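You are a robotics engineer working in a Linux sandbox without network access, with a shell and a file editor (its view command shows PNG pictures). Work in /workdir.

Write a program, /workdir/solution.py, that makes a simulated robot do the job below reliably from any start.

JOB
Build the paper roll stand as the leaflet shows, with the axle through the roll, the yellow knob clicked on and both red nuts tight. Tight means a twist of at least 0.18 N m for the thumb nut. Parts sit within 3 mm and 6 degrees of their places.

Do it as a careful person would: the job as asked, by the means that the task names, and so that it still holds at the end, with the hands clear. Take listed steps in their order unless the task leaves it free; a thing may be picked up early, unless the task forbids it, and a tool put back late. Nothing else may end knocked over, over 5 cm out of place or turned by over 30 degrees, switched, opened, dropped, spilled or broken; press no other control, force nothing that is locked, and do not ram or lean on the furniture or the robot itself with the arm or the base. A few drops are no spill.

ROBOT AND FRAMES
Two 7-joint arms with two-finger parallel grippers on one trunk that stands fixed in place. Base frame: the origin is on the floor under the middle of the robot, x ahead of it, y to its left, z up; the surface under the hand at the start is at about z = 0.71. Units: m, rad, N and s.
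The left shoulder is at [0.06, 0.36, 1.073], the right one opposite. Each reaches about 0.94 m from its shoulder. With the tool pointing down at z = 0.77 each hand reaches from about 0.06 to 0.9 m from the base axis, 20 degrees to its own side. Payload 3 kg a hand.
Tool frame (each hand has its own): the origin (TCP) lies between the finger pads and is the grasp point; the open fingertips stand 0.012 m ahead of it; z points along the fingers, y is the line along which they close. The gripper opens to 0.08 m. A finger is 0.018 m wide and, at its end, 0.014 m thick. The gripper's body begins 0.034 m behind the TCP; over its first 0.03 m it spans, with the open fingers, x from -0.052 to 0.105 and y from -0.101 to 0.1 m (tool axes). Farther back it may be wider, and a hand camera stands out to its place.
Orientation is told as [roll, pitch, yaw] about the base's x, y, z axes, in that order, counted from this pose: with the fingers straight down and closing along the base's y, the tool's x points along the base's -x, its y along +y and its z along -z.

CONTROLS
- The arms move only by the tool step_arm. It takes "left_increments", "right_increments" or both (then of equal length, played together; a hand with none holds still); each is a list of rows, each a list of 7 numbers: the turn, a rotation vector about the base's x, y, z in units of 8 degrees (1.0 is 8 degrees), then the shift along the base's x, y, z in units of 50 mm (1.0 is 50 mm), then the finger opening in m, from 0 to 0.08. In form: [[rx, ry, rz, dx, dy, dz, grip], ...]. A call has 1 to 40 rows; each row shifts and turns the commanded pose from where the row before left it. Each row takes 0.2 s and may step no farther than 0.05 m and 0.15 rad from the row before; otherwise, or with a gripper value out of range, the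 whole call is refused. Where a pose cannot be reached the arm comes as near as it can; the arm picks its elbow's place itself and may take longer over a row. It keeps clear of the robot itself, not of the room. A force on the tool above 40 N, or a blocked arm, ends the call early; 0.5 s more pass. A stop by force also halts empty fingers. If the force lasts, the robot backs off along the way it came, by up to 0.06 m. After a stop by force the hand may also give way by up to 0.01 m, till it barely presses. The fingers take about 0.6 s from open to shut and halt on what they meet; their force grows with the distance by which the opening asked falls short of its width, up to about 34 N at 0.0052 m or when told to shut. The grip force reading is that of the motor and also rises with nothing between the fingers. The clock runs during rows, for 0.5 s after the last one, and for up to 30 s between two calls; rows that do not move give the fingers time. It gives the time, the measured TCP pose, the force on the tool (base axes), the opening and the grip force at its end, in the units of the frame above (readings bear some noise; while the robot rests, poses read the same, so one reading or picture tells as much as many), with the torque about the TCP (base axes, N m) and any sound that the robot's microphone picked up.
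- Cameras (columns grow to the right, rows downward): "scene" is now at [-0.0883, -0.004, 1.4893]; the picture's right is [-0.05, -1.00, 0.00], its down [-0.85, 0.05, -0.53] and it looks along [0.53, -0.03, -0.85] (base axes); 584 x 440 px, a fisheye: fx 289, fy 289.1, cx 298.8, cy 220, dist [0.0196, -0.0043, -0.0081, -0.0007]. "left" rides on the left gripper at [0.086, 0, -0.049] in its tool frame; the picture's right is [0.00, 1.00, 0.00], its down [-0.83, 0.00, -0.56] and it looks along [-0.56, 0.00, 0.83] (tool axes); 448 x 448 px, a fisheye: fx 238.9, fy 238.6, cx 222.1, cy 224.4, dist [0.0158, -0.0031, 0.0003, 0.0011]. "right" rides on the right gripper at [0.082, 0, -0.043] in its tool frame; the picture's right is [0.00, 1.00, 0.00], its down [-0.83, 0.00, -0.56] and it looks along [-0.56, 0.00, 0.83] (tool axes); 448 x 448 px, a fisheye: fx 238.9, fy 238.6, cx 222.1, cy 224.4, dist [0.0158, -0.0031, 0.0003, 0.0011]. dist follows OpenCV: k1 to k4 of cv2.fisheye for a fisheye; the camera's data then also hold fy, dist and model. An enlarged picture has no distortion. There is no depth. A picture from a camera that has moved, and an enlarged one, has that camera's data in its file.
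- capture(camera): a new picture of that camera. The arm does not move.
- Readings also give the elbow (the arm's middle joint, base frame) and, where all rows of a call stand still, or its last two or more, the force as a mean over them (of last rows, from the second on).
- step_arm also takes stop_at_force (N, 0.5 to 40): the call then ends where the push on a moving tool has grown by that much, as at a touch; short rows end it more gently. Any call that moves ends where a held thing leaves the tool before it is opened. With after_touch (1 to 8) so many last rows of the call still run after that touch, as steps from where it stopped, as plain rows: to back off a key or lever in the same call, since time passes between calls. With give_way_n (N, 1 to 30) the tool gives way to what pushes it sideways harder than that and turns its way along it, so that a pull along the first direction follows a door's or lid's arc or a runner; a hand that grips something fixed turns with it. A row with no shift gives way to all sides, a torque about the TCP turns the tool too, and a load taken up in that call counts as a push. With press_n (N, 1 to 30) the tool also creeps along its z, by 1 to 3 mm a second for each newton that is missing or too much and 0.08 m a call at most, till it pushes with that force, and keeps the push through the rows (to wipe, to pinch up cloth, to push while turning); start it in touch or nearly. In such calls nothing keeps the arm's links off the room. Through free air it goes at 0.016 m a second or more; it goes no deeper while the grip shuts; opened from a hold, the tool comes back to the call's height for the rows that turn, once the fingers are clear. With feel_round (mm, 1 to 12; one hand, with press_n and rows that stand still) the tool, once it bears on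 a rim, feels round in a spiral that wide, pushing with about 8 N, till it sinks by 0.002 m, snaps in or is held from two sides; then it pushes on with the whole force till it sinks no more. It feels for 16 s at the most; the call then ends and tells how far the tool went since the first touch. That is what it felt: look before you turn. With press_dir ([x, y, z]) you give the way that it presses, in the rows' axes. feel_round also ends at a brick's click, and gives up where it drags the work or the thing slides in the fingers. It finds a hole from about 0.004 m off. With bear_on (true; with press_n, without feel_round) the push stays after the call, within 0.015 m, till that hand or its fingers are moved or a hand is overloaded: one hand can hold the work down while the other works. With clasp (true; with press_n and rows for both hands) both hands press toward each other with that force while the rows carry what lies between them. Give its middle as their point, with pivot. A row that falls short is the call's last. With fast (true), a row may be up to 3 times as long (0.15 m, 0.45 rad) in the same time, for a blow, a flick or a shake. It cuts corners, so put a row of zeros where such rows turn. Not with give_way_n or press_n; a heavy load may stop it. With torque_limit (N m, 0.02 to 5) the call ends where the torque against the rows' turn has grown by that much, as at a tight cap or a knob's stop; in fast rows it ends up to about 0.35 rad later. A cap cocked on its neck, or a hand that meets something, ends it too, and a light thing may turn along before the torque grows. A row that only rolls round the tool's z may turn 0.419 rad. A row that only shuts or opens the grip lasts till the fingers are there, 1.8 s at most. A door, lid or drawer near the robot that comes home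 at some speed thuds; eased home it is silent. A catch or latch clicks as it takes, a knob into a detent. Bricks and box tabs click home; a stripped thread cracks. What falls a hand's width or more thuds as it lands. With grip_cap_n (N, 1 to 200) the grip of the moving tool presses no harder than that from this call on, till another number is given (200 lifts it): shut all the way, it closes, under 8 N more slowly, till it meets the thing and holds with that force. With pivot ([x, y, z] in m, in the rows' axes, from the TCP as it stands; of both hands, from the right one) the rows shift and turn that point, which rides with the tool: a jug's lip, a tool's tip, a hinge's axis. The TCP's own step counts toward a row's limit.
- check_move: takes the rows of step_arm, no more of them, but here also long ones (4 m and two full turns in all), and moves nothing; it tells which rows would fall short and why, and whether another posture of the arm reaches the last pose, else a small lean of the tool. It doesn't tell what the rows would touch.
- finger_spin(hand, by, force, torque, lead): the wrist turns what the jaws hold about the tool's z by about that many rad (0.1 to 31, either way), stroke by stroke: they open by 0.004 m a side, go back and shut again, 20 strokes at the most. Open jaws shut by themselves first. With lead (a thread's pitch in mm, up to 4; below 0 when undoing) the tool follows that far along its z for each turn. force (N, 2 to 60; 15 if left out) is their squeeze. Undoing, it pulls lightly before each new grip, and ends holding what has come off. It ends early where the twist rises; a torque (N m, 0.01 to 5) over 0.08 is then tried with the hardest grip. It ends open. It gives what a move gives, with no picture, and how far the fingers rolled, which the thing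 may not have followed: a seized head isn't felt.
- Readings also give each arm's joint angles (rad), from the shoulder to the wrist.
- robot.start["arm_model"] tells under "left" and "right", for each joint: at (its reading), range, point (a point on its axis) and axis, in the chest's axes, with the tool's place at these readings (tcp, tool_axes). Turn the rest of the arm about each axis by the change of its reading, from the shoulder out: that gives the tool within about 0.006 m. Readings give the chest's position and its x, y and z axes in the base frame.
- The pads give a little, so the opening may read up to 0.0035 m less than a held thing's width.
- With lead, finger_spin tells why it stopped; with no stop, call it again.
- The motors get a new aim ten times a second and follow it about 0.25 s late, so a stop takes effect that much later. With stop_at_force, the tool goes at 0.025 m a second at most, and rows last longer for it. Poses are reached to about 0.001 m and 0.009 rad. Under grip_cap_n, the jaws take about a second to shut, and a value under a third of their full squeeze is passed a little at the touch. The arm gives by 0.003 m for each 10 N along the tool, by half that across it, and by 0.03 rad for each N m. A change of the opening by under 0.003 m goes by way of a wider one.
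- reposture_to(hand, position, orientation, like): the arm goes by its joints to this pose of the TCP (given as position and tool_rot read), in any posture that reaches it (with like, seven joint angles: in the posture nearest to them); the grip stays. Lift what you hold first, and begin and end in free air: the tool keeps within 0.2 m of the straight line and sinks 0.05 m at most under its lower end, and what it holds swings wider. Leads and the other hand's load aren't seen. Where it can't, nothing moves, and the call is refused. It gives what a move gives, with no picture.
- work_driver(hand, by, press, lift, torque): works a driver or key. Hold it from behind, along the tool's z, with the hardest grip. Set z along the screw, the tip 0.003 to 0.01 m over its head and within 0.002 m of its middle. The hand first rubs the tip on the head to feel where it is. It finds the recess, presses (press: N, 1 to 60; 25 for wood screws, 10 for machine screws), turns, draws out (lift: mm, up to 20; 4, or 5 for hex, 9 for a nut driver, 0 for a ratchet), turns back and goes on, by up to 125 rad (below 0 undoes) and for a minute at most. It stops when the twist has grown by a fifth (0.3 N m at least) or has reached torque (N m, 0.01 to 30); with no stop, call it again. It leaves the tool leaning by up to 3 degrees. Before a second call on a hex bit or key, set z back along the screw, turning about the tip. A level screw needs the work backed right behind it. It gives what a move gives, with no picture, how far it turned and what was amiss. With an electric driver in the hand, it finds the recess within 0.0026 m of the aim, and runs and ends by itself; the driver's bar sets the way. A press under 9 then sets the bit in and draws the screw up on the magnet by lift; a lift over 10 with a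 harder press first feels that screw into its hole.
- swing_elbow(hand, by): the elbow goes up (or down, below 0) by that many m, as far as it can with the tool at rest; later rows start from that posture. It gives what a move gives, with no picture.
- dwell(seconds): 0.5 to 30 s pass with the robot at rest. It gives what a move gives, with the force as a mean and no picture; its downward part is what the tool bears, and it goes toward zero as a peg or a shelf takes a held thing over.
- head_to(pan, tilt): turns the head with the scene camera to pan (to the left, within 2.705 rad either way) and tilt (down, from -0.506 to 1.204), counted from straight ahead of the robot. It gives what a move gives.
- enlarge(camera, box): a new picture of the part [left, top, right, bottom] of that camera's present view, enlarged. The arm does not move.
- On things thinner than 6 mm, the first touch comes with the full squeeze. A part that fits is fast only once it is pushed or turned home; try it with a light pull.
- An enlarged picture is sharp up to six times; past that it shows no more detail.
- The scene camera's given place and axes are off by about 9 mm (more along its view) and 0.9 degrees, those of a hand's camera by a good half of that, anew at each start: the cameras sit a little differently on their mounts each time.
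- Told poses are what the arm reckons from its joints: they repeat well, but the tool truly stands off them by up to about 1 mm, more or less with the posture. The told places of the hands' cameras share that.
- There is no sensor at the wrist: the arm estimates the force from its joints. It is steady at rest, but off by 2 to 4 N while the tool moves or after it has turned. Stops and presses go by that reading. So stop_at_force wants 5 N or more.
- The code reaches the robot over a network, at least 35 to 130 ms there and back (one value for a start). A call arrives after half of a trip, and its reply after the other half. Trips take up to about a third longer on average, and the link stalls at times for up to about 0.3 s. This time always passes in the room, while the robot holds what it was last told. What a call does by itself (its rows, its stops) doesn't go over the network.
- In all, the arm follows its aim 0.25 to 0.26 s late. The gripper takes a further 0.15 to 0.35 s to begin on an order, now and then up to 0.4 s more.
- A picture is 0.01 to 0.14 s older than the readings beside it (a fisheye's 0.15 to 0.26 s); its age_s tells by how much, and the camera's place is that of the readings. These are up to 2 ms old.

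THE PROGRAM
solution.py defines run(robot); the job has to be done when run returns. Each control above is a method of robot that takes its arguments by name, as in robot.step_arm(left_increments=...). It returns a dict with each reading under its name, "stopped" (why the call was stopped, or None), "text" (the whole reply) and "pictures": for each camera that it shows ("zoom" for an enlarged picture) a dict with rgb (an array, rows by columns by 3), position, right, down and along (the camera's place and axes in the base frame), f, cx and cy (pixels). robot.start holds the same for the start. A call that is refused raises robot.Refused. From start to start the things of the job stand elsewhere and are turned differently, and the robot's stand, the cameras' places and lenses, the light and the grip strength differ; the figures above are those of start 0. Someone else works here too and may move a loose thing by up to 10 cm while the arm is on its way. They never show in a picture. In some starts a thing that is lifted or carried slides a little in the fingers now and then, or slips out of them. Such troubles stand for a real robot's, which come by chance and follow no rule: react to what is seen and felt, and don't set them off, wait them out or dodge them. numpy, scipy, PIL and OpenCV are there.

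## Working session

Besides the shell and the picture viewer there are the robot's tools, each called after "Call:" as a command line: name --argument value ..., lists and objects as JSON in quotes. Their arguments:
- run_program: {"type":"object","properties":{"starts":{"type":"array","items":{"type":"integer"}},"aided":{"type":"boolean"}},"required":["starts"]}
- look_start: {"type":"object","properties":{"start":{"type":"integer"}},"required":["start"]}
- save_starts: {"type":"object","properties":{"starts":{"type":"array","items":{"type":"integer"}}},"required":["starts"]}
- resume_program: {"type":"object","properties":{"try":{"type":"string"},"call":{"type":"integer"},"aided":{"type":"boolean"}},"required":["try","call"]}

Start 0 reads:
time_s: 0.0
left_position: [0.6106, 0.2211, 1.061]
left_tool_rot: [0.0, 0.0, 0.0]
left_contact_force: [0.0, 0.0, 0.0]
left_wrist_torque: [0.0, 0.0, 0.0]
left_opening: 0.08
left_grasp_force: 0.1
left_joint angles: [0.161, 0.07, 0.087, 2.009, -0.007, 1.063, 0.253]
left_elbow: [0.1611, 0.336, 1.3829]
right_position: [0.4929, -0.1584, 0.9593]
right_tool_rot: [0.0, -0.002, -0.002]
right_contact_force: [0.0, 0.0, 0.0]
right_wrist_torque: [0.0, 0.0, 0.0]
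right_opening: 0.08
right_grasp_force: 0.1
right_joint angles: [0.304, -0.045, 0.133, 2.442, 0.009, 0.744, 0.431]
right_elbow: [0.1209, -0.33, 1.3921]
chest position: [-0.0002, 0.0002, 1.073]
chest axes: [[1.0, 0.0, 0.0], [0.0, 1.0, 0.0], [0.0, 0.0, 1.0]]
head pan, tilt: [-0.054, 1.011]
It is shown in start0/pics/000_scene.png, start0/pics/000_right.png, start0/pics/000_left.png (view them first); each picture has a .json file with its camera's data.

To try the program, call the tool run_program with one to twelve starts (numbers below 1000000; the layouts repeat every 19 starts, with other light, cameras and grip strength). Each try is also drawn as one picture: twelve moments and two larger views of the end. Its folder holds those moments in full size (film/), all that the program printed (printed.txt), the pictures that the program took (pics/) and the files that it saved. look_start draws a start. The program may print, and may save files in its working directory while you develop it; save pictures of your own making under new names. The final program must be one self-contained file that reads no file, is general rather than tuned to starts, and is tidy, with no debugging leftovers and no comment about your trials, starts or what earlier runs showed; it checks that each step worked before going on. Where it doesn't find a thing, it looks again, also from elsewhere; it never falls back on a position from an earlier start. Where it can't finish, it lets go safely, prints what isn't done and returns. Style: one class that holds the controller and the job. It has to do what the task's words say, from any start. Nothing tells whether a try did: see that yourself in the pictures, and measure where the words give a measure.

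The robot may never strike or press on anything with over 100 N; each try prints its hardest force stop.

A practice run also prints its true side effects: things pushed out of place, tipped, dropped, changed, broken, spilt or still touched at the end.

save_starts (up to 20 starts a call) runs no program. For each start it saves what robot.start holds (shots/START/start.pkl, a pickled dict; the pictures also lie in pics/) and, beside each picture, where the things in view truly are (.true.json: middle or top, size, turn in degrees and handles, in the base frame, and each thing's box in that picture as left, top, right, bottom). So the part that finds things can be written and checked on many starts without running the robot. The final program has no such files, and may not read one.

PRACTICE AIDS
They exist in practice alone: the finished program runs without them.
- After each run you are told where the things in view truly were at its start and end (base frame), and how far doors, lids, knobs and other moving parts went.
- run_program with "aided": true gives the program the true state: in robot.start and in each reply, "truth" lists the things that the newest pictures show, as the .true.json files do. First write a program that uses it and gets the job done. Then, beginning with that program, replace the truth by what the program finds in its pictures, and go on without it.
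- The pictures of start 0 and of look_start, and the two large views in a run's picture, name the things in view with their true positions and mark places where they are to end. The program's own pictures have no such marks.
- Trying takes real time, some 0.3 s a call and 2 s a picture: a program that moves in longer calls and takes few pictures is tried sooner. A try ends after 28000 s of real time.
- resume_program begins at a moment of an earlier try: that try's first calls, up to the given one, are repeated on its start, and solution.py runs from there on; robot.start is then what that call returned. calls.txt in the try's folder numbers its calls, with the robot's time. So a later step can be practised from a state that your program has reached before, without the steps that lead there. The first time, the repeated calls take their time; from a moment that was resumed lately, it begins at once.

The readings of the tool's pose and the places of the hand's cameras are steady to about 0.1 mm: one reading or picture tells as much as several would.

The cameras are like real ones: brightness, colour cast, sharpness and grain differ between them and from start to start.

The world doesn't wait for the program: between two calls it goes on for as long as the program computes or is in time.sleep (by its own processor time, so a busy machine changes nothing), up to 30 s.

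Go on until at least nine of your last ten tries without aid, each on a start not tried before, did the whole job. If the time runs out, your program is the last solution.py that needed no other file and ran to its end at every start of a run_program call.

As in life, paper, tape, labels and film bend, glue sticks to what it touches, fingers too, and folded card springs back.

```bash
cd /workdir; ls -laR . | head -50; nproc; free -g; python3 -c "import cv2, scipy, numpy; print(cv2.__version__, scipy.__version__, numpy.__version__)"; cat start0/pics/*.json
```

```text
.:
total 16
drwxr-xr-x  4 agent agent 4096 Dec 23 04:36 .
drwxr-xr-x 22 root  root  4096 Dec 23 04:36 ..
drwxr-xr-x  2 agent agent 4096 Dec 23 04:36 pics
drwxr-xr-x  3 agent agent 4096 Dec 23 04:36 start0

./pics:
total 8
drwxr-xr-x 2 agent agent 4096 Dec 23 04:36 .
drwxr-xr-x 4 agent agent 4096 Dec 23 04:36 ..

./start0:
total 12
drwxr-xr-x 3 agent agent 4096 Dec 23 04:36 .
drwxr-xr-x 4 agent agent 4096 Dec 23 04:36 ..
drwxr-xr-x 2 agent agent 4096 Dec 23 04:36 pics

./start0/pics:
total 916
drwxr-xr-x 2 agent agent   4096 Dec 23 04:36 .
drwxr-xr-x 3 agent agent   4096 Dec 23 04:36 ..
-rw-r--r-- 1 agent agent    271 Jan  1  1970 000_left.json
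-rw-r--r-- 1 agent agent 300958 Jan  1  1970 000_left.png
-rw-r--r-- 1 agent agent    273 Jan  1  1970 000_right.json
-rw-r--r-- 1 agent agent 296356 Jan  1  1970 000_right.png
-rw-r--r-- 1 agent agent    278 Jan  1  1970 000_scene.json
-rw-r--r-- 1 agent agent 311798 Jan  1  1970 000_scene.png
2
               total        used        free      shared  buff/cache   available
Mem:               3           0           3           0           0           3
Swap:              0           0           0
4.12.0 1.16.1 2.3.5
{"position": [0.5242, 0.2203, 1.1091], "right": [0.0004, 1.0, 0.0003], "down": [0.8267, -0.0005, 0.5625], "along": [0.5625, 0.0001, -0.8267], "f": 238.9, "cx": 222.1, "cy": 224.4, "fy": 238.6, "dist": [0.0158, -0.0031, 0.0003, 0.0011], "model": "fisheye", "age_s": 0.239}{"position": [0.4105, -0.1579, 1.0022], "right": [0.0023, 1.0, 0.0005], "down": [0.8259, -0.0022, 0.5639], "along": [0.5639, -0.0008, -0.8259], "f": 238.9, "cx": 222.1, "cy": 224.4, "fy": 238.6, "dist": [0.0158, -0.0031, 0.0003, 0.0011], "model": "fisheye", "age_s": 0.227}{"position": [-0.0883, -0.004, 1.4893], "right": [-0.0533, -0.9986, 0.0], "down": [-0.8455, 0.0451, -0.5321], "along": [0.5314, -0.0283, -0.8467], "f": 289.0, "cx": 298.8, "cy": 220.0, "fy": 289.1, "dist": [0.0196, -0.0043, -0.0081, -0.0007], "model": "fisheye", "age_s": 0.219}
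```

View /workdir/start0/pics/000_scene.png

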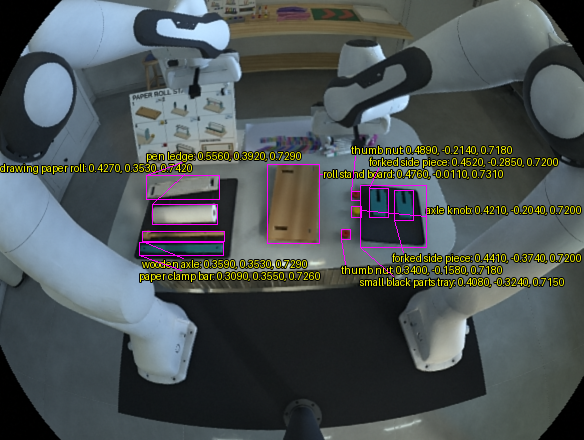

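View /workdir/start0/pics/000_right.png

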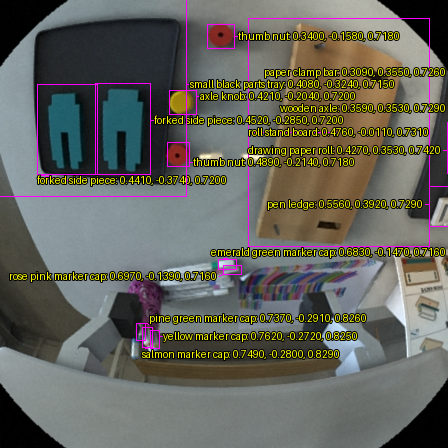

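View /workdir/start0/pics/000_left.png

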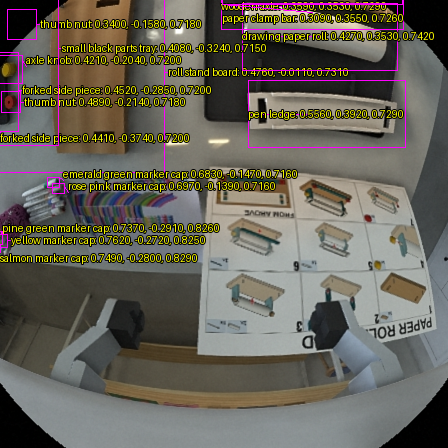

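Call:
save_starts --starts '[0,1,2,3,4,5,6,7,8,9,10,11,12,13,14,15,16,17,18]'

```text
shots/0: start.pkl, pics/000_scene.true.json, pics/000_right.true.json, pics/000_left.true.json
shots/1: start.pkl, pics/000_scene.true.json, pics/000_right.true.json, pics/000_left.true.json
shots/2: start.pkl, pics/000_scene.true.json, pics/000_right.true.json, pics/000_left.true.json
shots/3: start.pkl, pics/000_scene.true.json, pics/000_right.true.json, pics/000_left.true.json
shots/4: start.pkl, pics/000_scene.true.json, pics/000_right.true.json, pics/000_left.true.json
shots/5: start.pkl, pics/000_scene.true.json, pics/000_right.true.json, pics/000_left.true.json
shots/6: start.pkl, pics/000_scene.true.json, pics/000_right.true.json, pics/000_left.true.json
shots/7: start.pkl, pics/000_scene.true.json, pics/000_right.true.json, pics/000_left.true.json
shots/8: start.pkl, pics/000_scene.true.json, pics/000_right.true.json, pics/000_left.true.json
shots/9: start.pkl, pics/000_scene.true.json, pics/000_right.true.json, pics/000_left.true.json
shots/10: start.pkl, pics/000_scene.true.json, pics/000_right.true.json, pics/000_left.true.json
shots/11: start.pkl, pics/000_scene.true.json, pics/000_right.true.json, pics/000_left.true.json
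shots/12: start.pkl, pics/000_scene.true.json, pics/000_right.true.json, pics/000_left.true.json
shots/13: start.pkl, pics/000_scene.true.json, pics/000_right.true.json, pics/000_left.true.json
shots/14: start.pkl, pics/000_scene.true.json, pics/000_right.true.json, pics/000_left.true.json
shots/15: start.pkl, pics/000_scene.true.json, pics/000_right.true.json, pics/000_left.true.json
shots/16: start.pkl, pics/000_scene.true.json, pics/000_right.true.json, pics/000_left.true.json
shots/17: start.pkl, pics/000_scene.true.json, pics/000_right.true.json, pics/000_left.true.json
shots/18: start.pkl, pics/000_scene.true.json, pics/000_right.true.json, pics/000_left.true.json
```

```bash
cd /workdir; cat > solution.py <<'E'
import numpy as np, pickle
from PIL import Image
def run(robot):
    print(robot.start.keys())
    print(robot.start['text'])
    print(robot.start['arm_model'])
    print(dir(robot))
    for b in ([200,165,440,360],[200,165,290,235],[270,165,360,235],[340,165,430,235],[200,210,290,290],[270,210,360,290],[345,210,440,290],[200,265,300,360],[270,265,360,360],[345,255,440,345]):
        r=robot.enlarge(camera='left',box=b)
        z=r['pictures']['zoom']
        print(r['text'], {k:v for k,v in z.items() if k!='rgb'}, z['rgb'].shape)
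    r=robot.enlarge(camera='scene',box=[125,80,240,180])
E
```

```text
(no output)
```

Call:
run_program --starts '[0]' --aided true

```text
start 0: the program ran to its end; ended at 1 s after 11 calls; force stops 0; side effects: none; picture: runs/002_start0/film.png
truly, at the start (base frame, m): roll stand board middle [0.476, -0.011, 0.731], turned -7.0 degrees; forked side piece middle [0.452, -0.285, 0.72], turned -62.0 degrees; forked side piece middle [0.441, -0.374, 0.72], turned -62.0 degrees; wooden axle middle [0.359, 0.353, 0.729], turned 179.0 degrees; drawing paper roll middle [0.427, 0.353, 0.742], turned 179.0 degrees; pen ledge middle [0.556, 0.392, 0.729], turned 95.0 degrees; paper clamp bar middle [0.309, 0.355, 0.726], turned -91.0 degrees; thumb nut middle [0.34, -0.158, 0.718], turned 0.0 degrees; thumb nut middle [0.489, -0.214, 0.718], turned -143.0 degrees; axle knob middle [0.421, -0.204, 0.72], turned 9.0 degrees; pine green marker cap middle [0.737, -0.291, 0.826], turned -74.0 degrees; small black parts tray middle [0.408, -0.324, 0.715], turned -99.0 degrees; emerald green marker cap middle [0.683, -0.147, 0.716], turned -77.0 degrees; salmon marker cap middle [0.749, -0.28, 0.829], turned -101.0 degrees; rose pink marker cap middle [0.697, -0.139, 0.716], turned -79.0 degrees; yellow marker cap middle [0.762, -0.272, 0.825], turned -96.0 degrees
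truly, at the end (base frame, m): roll stand board middle [0.476, -0.011, 0.731], turned -7.0 degrees; forked side piece middle [0.452, -0.285, 0.72], turned -62.0 degrees; forked side piece middle [0.441, -0.374, 0.72], turned -62.0 degrees; wooden axle middle [0.359, 0.353, 0.729], turned 179.0 degrees; drawing paper roll middle [0.427, 0.353, 0.742], turned 179.0 degrees; pen ledge middle [0.556, 0.392, 0.729], turned 95.0 degrees; paper clamp bar middle [0.309, 0.355, 0.726], turned -91.0 degrees; thumb nut middle [0.34, -0.158, 0.718], turned 0.0 degrees; thumb nut middle [0.489, -0.214, 0.718], turned -143.0 degrees; axle knob middle [0.421, -0.204, 0.72], turned 9.0 degrees; pine green marker cap middle [0.737, -0.291, 0.826], turned -74.0 degrees; small black parts tray middle [0.408, -0.324, 0.715], turned -99.0 degrees; emerald green marker cap middle [0.683, -0.147, 0.716], turned -77.0 degrees; salmon marker cap middle [0.749, -0.28, 0.829], turned -101.0 degrees; rose pink marker cap middle [0.697, -0.139, 0.716], turned -79.0 degrees; yellow marker cap middle [0.762, -0.272, 0.825], turned -96.0 degrees
: 347.0, 'age_s': 0.235} (448, 448, 3)
4.08 times; it has an f, cx and cy of its own {'position': array([0.5242, 0.2201, 1.1091]), 'right': array([6.e-04, 1.e+00, 2.e-04]), 'down': array([ 8.267e-01, -6.000e-04,  5.626e-01]), 'along': array([ 5.626e-01, -2.000e-04, -8.267e-01]), 'f': 975.1, 'cx': -198.3, 'cy': 338.8, 'age_s': 0.238} (448, 448, 3)
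2.83 times; it has an f, cx and cy of its own {'position': array([0.5242, 0.2201, 1.109 ]), 'right': array([6.e-04, 1.e+00, 2.e-04]), 'down': array([ 8.267e-01, -7.000e-04,  5.625e-01]), 'along': array([ 5.625e-01, -2.000e-04, -8.267e-01]), 'f': 675.5, 'cx': -362.4, 'cy': 319.6, 'age_s': 0.218} (448, 448, 3)
4.76 times; it has an f, cx and cy of its own {'position': array([0.5242, 0.2201, 1.109 ]), 'right': array([6.e-04, 1.e+00, 2.e-04]), 'down': array([ 8.267e-01, -6.000e-04,  5.625e-01]), 'along': array([ 5.625e-01, -1.000e-04, -8.267e-01]), 'f': 1136.9, 'cx': 107.7, 'cy': 94.6, 'age_s': 0.211} (448, 448, 3)
4.05 times; it has an f, cx and cy of its own {'position': array([0.5242, 0.2202, 1.109 ]), 'right': array([6.e-04, 1.e+00, 3.e-04]), 'down': array([ 8.268e-01, -6.000e-04,  5.625e-01]), 'along': array([ 5.625e-01, -1.000e-04, -8.268e-01]), 'f': 968.3, 'cx': -196.9, 'cy': 102.8, 'age_s': 0.214} (448, 448, 3)
2.50 times; it has an f, cx and cy of its own {'position': array([0.5242, 0.2202, 1.109 ]), 'right': array([5.e-04, 1.e+00, 3.e-04]), 'down': array([ 8.268e-01, -6.000e-04,  5.624e-01]), 'along': array([ 0.5624, -0.    , -0.8268]), 'f': 597.3, 'cx': -336.8, 'cy': 130.6, 'age_s': 0.228} (448, 448, 3)
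3.84 times; it has an f, cx and cy of its own {'position': array([0.5242, 0.2202, 1.109 ]), 'right': array([5.e-04, 1.e+00, 3.e-04]), 'down': array([ 8.268e-01, -6.000e-04,  5.624e-01]), 'along': array([ 0.5624, -0.    , -0.8268]), 'f': 916.3, 'cx': 97.6, 'cy': -157.9, 'age_s': 0.221} (448, 448, 3)
3.40 times; it has an f, cx and cy of its own {'position': array([0.5242, 0.2202, 1.109 ]), 'right': array([4.e-04, 1.e+00, 3.e-04]), 'down': array([ 8.268e-01, -6.000e-04,  5.624e-01]), 'along': array([ 5.624e-01,  1.000e-04, -8.268e-01]), 'f': 811.3, 'cx': -158.5, 'cy': -141.6, 'age_s': 0.224} (448, 448, 3)
2.13 times; it has an f, cx and cy of its own {'position': array([0.5242, 0.2202, 1.109 ]), 'right': array([4.e-04, 1.e+00, 3.e-04]), 'down': array([ 8.268e-01, -5.000e-04,  5.624e-01]), 'along': array([ 5.624e-01,  1.000e-04, -8.268e-01]), 'f': 507.7, 'cx': -287.4, 'cy': -15.7, 'age_s': 0.237} (448, 448, 3)
```

```bash
cd /workdir; ls -R runs/002_start0; head -c 6000 runs/002_start0/printed.txt; cat shots/0/pics/000_scene.true.json
```

```text
runs/002_start0:
calls.txt
film
film.png
pics
printed.txt
solution.py

runs/002_start0/film:
00_0s.png
01_0s.png
02_0s.png
03_0s.png
04_0s.png
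05_0s.png
06_1s.png
07_1s.png
08_1s.png
09_1s.png
10_1s.png
11_1s.png

runs/002_start0/pics:
000_left.json
000_left.png
000_right.json
000_right.png
000_scene.json
000_scene.png
001_zoom.json
001_zoom.png
002_zoom.json
002_zoom.png
003_zoom.json
003_zoom.png
004_zoom.json
004_zoom.png
005_zoom.json
005_zoom.png
006_zoom.json
006_zoom.png
007_zoom.json
007_zoom.png
008_zoom.json
008_zoom.png
009_zoom.json
009_zoom.png
010_zoom.json
010_zoom.png
011_zoom.json
011_zoom.png
dict_keys(['stopped', 'text', 'time_s', 'left_position', 'left_tool_rot', 'left_contact_force', 'left_wrist_torque', 'left_opening', 'left_grasp_force', 'left_joint angles', 'left_elbow', 'right_position', 'right_tool_rot', 'right_contact_force', 'right_wrist_torque', 'right_opening', 'right_grasp_force', 'right_joint angles', 'right_elbow', 'chest position', 'chest axes', 'head pan, tilt', 'truth', 'pictures', 'arm_model'])
time_s: 0.0
left_position: [0.6106, 0.2211, 1.061]
left_tool_rot: [0.0, 0.0, 0.0]
left_contact_force: [0.0, 0.0, 0.0]
left_wrist_torque: [0.0, 0.0, 0.0]
left_opening: 0.08
left_grasp_force: 0.1
left_joint angles: [0.161, 0.07, 0.087, 2.009, -0.007, 1.063, 0.253]
left_elbow: [0.1611, 0.336, 1.3829]
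right_position: [0.4929, -0.1584, 0.9593]
right_tool_rot: [0.0, -0.002, -0.002]
right_contact_force: [0.0, 0.0, 0.0]
right_wrist_torque: [0.0, 0.0, 0.0]
right_opening: 0.08
right_grasp_force: 0.1
right_joint angles: [0.304, -0.045, 0.133, 2.442, 0.009, 0.744, 0.431]
right_elbow: [0.1209, -0.33, 1.3921]
chest position: [-0.0002, 0.0002, 1.073]
chest axes: [[1.0, 0.0, 0.0], [0.0, 1.0, 0.0], [0.0, 0.0, 1.0]]
head pan, tilt: [-0.054, 1.011]
{'left': {'at': [0.16109, 0.06964, 0.08779, 2.00905, -0.00698, 1.06325, 0.2522], 'range': [[-2.86234, 2.86234], [-1.72788, 1.72788], [-2.86234, 2.86234], [0.10472, 3.03687], [-2.86234, 2.86234], [-0.57596, 3.12414], [-3.64774, 2.07694]], 'point': [[0.06, 0.36, 0.0], [0.06, 0.36, 0.0], [0.0817, 0.3565, 0.3152], [0.1614, 0.3362, 0.3095], [0.5254, 0.243, 0.195], [0.5254, 0.243, 0.195], [0.6106, 0.2211, 0.088]], 'axis': [[0.0, 0.0, -1.0], [0.1605, 0.987, 0.0], [-0.0686, 0.0112, -0.9976], [0.2461, 0.9692, -0.0061], [-0.8463, 0.218, 0.486], [0.2494, 0.9684, 0.0], [0.0, 0.0, 1.0]], 'slides': [False, False, False, False, False, False, False], 'tcp': [0.6106, 0.2211, -0.012], 'tool_axes': [[-1.0, -0.0001, 0.0], [-0.0001, 1.0, 0.0], [0.0, 0.0, -1.0]]}, 'right': {'at': [0.30404, -0.0459, 0.13212, 2.44172, 0.00838, 0.74386, 0.4311], 'range': [[-2.86234, 2.86234], [-1.72788, 1.72788], [-2.86234, 2.86234], [0.10472, 3.03687], [-2.86234, 2.86234], [-0.57596, 3.12414], [-3.64774, 2.07694]], 'point': [[0.06, -0.36, 0.0], [0.06, -0.36, 0.0], [0.0462, -0.3643, 0.3157], [0.1209, -0.3295, 0.3194], [0.4125, -0.1952, 0.0932], [0.4125, -0.1952, 0.0932], [0.4927, -0.1585, -0.0137]], 'axis': [[0.0, 0.0, 1.0], [-0.2993, 0.9542, 0.0], [-0.0438, -0.0137, 0.9989], [-0.4222, 0.9065, -0.006], [0.6167, 0.2824, -0.7348], [-0.4166, 0.9091, -0.0003], [0.0015, 0.0003, -1.0]],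 'slides': [False, False, False, False, False, False, False], 'tcp': [0.4928, -0.1585, -0.1137], 'tool_axes': [[-1.0, 0.0015, -0.0015], [0.0015, 1.0, 0.0003], [0.0015, 0.0003, -1.0]]}}
['Refused', '__class__', '__delattr__', '__dict__', '__dir__', '__doc__', '__eq__', '__firstlineno__', '__format__', '__ge__', '__getattr__', '__getattribute__', '__getstate__', '__gt__', '__hash__', '__init__', '__init_subclass__', '__le__', '__lt__', '__module__', '__ne__', '__new__', '__reduce__', '__reduce_ex__', '__repr__', '__setattr__', '__sizeof__', '__static_attributes__', '__str__', '__subclasshook__', '__weakref__', '_answer', '_n', 'start']
1.16 times; it has an f, cx and cy of its own {'position': array([0.5242, 0.2202, 1.1091]), 'right': array([4.e-04, 1.e+00, 1.e-04]), 'down': array([ 8.266e-01, -5.000e-04,  5.627e-01]), 'along': array([ 5.627e-01, -1.000e-04, -8.266e-01]), 'f': 278.3, 'cx': 28.6, 'cy': 142.7, 'age_s': 0.232} (448, 448, 3)
4.78 times; it has an f, cx and cy of its own {'position': array([0.5242, 0.2201, 1.1091]), 'right': array([6.e-04, 1.e+00, 1.e-04]), 'down': array([ 8.267e-01, -5.000e-04,  5.626e-01]), 'along': array([ 5.626e-01, -2.000e-04, -8.267e-01]), 'f': 1143.1, 'cx': 107.6, 'cy': 347.0, 'age_s': 0.235} (448, 448, 3)
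4.08 times; it has an f, cx and cy of its own {'position': array([0.5242, 0.2201, 1.1091]), 'right': array([6.e-04, 1.e+00, 2.e-04]), 'down': array([ 8.267e-01, -6.000e-04,  5.626e-01]), 'along': array([ 5.626e-01, -2.000e-04, -8.267e-01]), 'f': 975.1, 'cx': -198.3, 'cy': 338.8, 'age_s': 0.238} (448, 448, 3)
2.83 times; it has an f, cx and cy of its own {'position': array([0.5242, 0.2201, 1.109 ]), 'right': array([6.e-04, 1.e+00, 2.e-04]), 'down': array([ 8.267e-01, -7.000e-04,  5.625e-01]), 'along': array([ 5.625e-01, -2.000e-04, -8.267e-01]), 'f': 675.5, 'cx': -362.4, 'cy': 319.6, 'age_s': 0.218} (448, 448, 3)
4.76 times; it has an f, cx and cy of its own {'position': array([0.5242, 0.2201, 1.109 ]), 'right': array([6.e-04, 1.e+00, 2.e-04]), 'down': array([ 8.267e-01, -6.000e-04,  5.625e-01]), 'along': array([ 5.625e-01, -1.000e-04, -8.267e-01]), 'f': 1136.9, 'cx': 107.7, 'cy': 94.6, 'age_s': 0.211} (448, 448, 3)
4.05 times; it has an f, cx and cy of its own {'position': array([0.5242, 0.2202, 1.109 ]), 'right': array([6.e-04, 1.e+00, 3.e-04]), 'down': array([ 8.268e-01, -6.000e-04,  5.625e-01]), 'along': array([ 5.625e-01, -1.000e-04, -8.268e-01]), 'f': 968.3, 'cx': -196.9, 'cy': 102.8, 'age_s': 0.214} (448, 448, 3)
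2.50 times; it has an f, cx and cy of its own {'position': array([0.5242, 0.2202, 1.109 ]), 'right': array([5.e-04, 1.e+00, 3.e-04]), 'down': array([ 8.268e-01, -6.000e-04,  5.624e-01]), 'along': array([ 0.5624, -0.    , -0.8268]), 'f': 597.3, 'cx': -336.8, 'cy': 130.6, 'age_s': 0.228} (448, 448, 3)
3.84 times; it has an f, cx and cy of its own {'position': array([0.5242, 0.2202, 1.109 ]), 'right': array([5.e-04, 1.e+00, 3.e-04]), 'down': array([ 8.268e-01, -6.000e-04,  5.624e-01]), 'along': array([ 0.5624, -0.    , -0.8268]), 'f': 916.3, 'cx': 97.6, 'cy': -157.9, 'age_s': 0.221} (448, 448, 3)
3.40 times; it has an f, cx and cy of its own {'position': array([0.5242, 0.2202, 1.109 ]), 'right': array([4.e-04, 1.e+00, 3.e-04]), 'down': array([ 8.268e-01, -6.000e-04,  5.624e-01]), 'along': array([ 5.624e-01,  1.000e-04, -8.268e-01]), 'f': 811.3, 'cx': -158.5, 'cy': -141.6, 'age_s': 0.224} (448, 448, 3)
2.13 times; it has an f, cx and cy of its own {'position': {"time_s": 0.0, "things": [{"name": "roll stand board", "centre": [0.476, -0.011, 0.731], "size": [0.3, 0.15, 0.042], "yaw": -7.0, "tilt": 0, "foot_top_z": [0.71, 0.752], "box": [267, 164, 319, 243]}, {"name": "forked side piece", "centre": [0.452, -0.285, 0.72], "size": [0.012, 0.054, 0.109], "yaw": -62.0, "tilt": 90, "foot_top_z": [0.714, 0.726], "box": [369, 188, 388, 217]}, {"name": "forked side piece", "centre": [0.441, -0.374, 0.72], "size": [0.012, 0.054, 0.109], "yaw": -62.0, "tilt": 90, "foot_top_z": [0.714, 0.726], "box": [394, 190, 413, 220]}, {"name": "wooden axle", "centre": [0.359, 0.353, 0.729], "size": [0.028, 0.028, 0.281], "yaw": 179.0, "tilt": 90, "foot_top_z": [0.713, 0.745], "box": [142, 231, 224, 241]}, {"name": "drawing paper roll", "centre": [0.427, 0.353, 0.742], "size": [0.056, 0.056, 0.21], "yaw":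 179.0, "tilt": 90, "foot_top_z": [0.712, 0.772], "box": [152, 204, 217, 224]}, {"name": "pen ledge", "centre": [0.556, 0.392, 0.729], "size": [0.27, 0.058, 0.016], "yaw": 95.0, "tilt": 0, "foot_top_z": [0.721, 0.737], "box": [146, 175, 219, 199]}, {"name": "paper clamp bar", "centre": [0.309, 0.355, 0.726], "size": [0.28, 0.022, 0.01], "yaw": -91.0, "tilt": 0, "foot_top_z": [0.721, 0.731], "box": [139, 242, 223, 255]}, {"name": "thumb nut", "centre": [0.34, -0.158, 0.718], "size": [0.028, 0.028, 0.016], "yaw": 0.0, "tilt": 0, "foot_top_z": [0.71, 0.726], "box": [341, 229, 350, 239]}, {"name": "thumb nut", "centre": [0.489, -0.214, 0.718], "size": [0.028, 0.028, 0.016], "yaw": -143.0, "tilt": 0, "foot_top_z": [0.71, 0.726], "box": [351, 191, 360, 200]}, {"name": "axle knob", "centre": [0.421, -0.204, 0.72], "size": [0.028, 0.028, 0.021], "yaw": 9.0, "tilt": 0, "foot_top_z": [0.71, 0.731], "box": [351, 206, 361, 217]}, {"name": "pine green marker cap", "centre": [0.737, -0.291, 0.826], "size": [0.012, 0.013, 0.03], "yaw": -74.0, "tilt": 21, "foot_top_z": [0.81, 0.843]}, {"name": "small black parts tray", "centre": [0.408, -0.324, 0.715], "size": [0.21, 0.22, 0.011], "yaw": -99.0, "tilt": 0, "foot_top_z": [0.71, 0.721], "box": [360, 185, 426, 247]}, {"name": "emerald green marker cap", "centre": [0.683, -0.147, 0.716], "size": [0.012, 0.013, 0.03], "yaw": -77.0, "tilt": 90, "foot_top_z": [0.71, 0.722]}, {"name": "salmon marker cap", "centre": [0.749, -0.28, 0.829], "size": [0.012, 0.013, 0.03], "yaw": -101.0, "tilt": 16, "foot_top_z": [0.813, 0.845]}, {"name": "rose pink marker cap", "centre": [0.697, -0.139, 0.716], "size": [0.012, 0.013, 0.03], "yaw": -79.0, "tilt": 90, "foot_top_z": [0.71, 0.722]}, {"name": "yellow marker cap", "centre": [0.762, -0.272, 0.825], "size":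 [0.012, 0.013, 0.03], "yaw": -96.0, "tilt": 23, "foot_top_z": [0.809, 0.841]}]}
```

```bash
cd /workdir; mkdir -p tmp; python3 -c "
from PIL import Image
d='runs/002_start0/pics/'
Image.open(d+'001_zoom.png').rotate(180).resize((896,896),Image.LANCZOS).save('tmp/l0.png')
im=Image.new('RGB',(448*3,448*3))
for i in range(9):
    k=10-i
    im.paste(Image.open(d+'%03d_zoom.png'%k).rotate(180),((i%3)*448,(i//3)*448))
im.save('tmp/l1.png')
"
```

```text
(no output)
```

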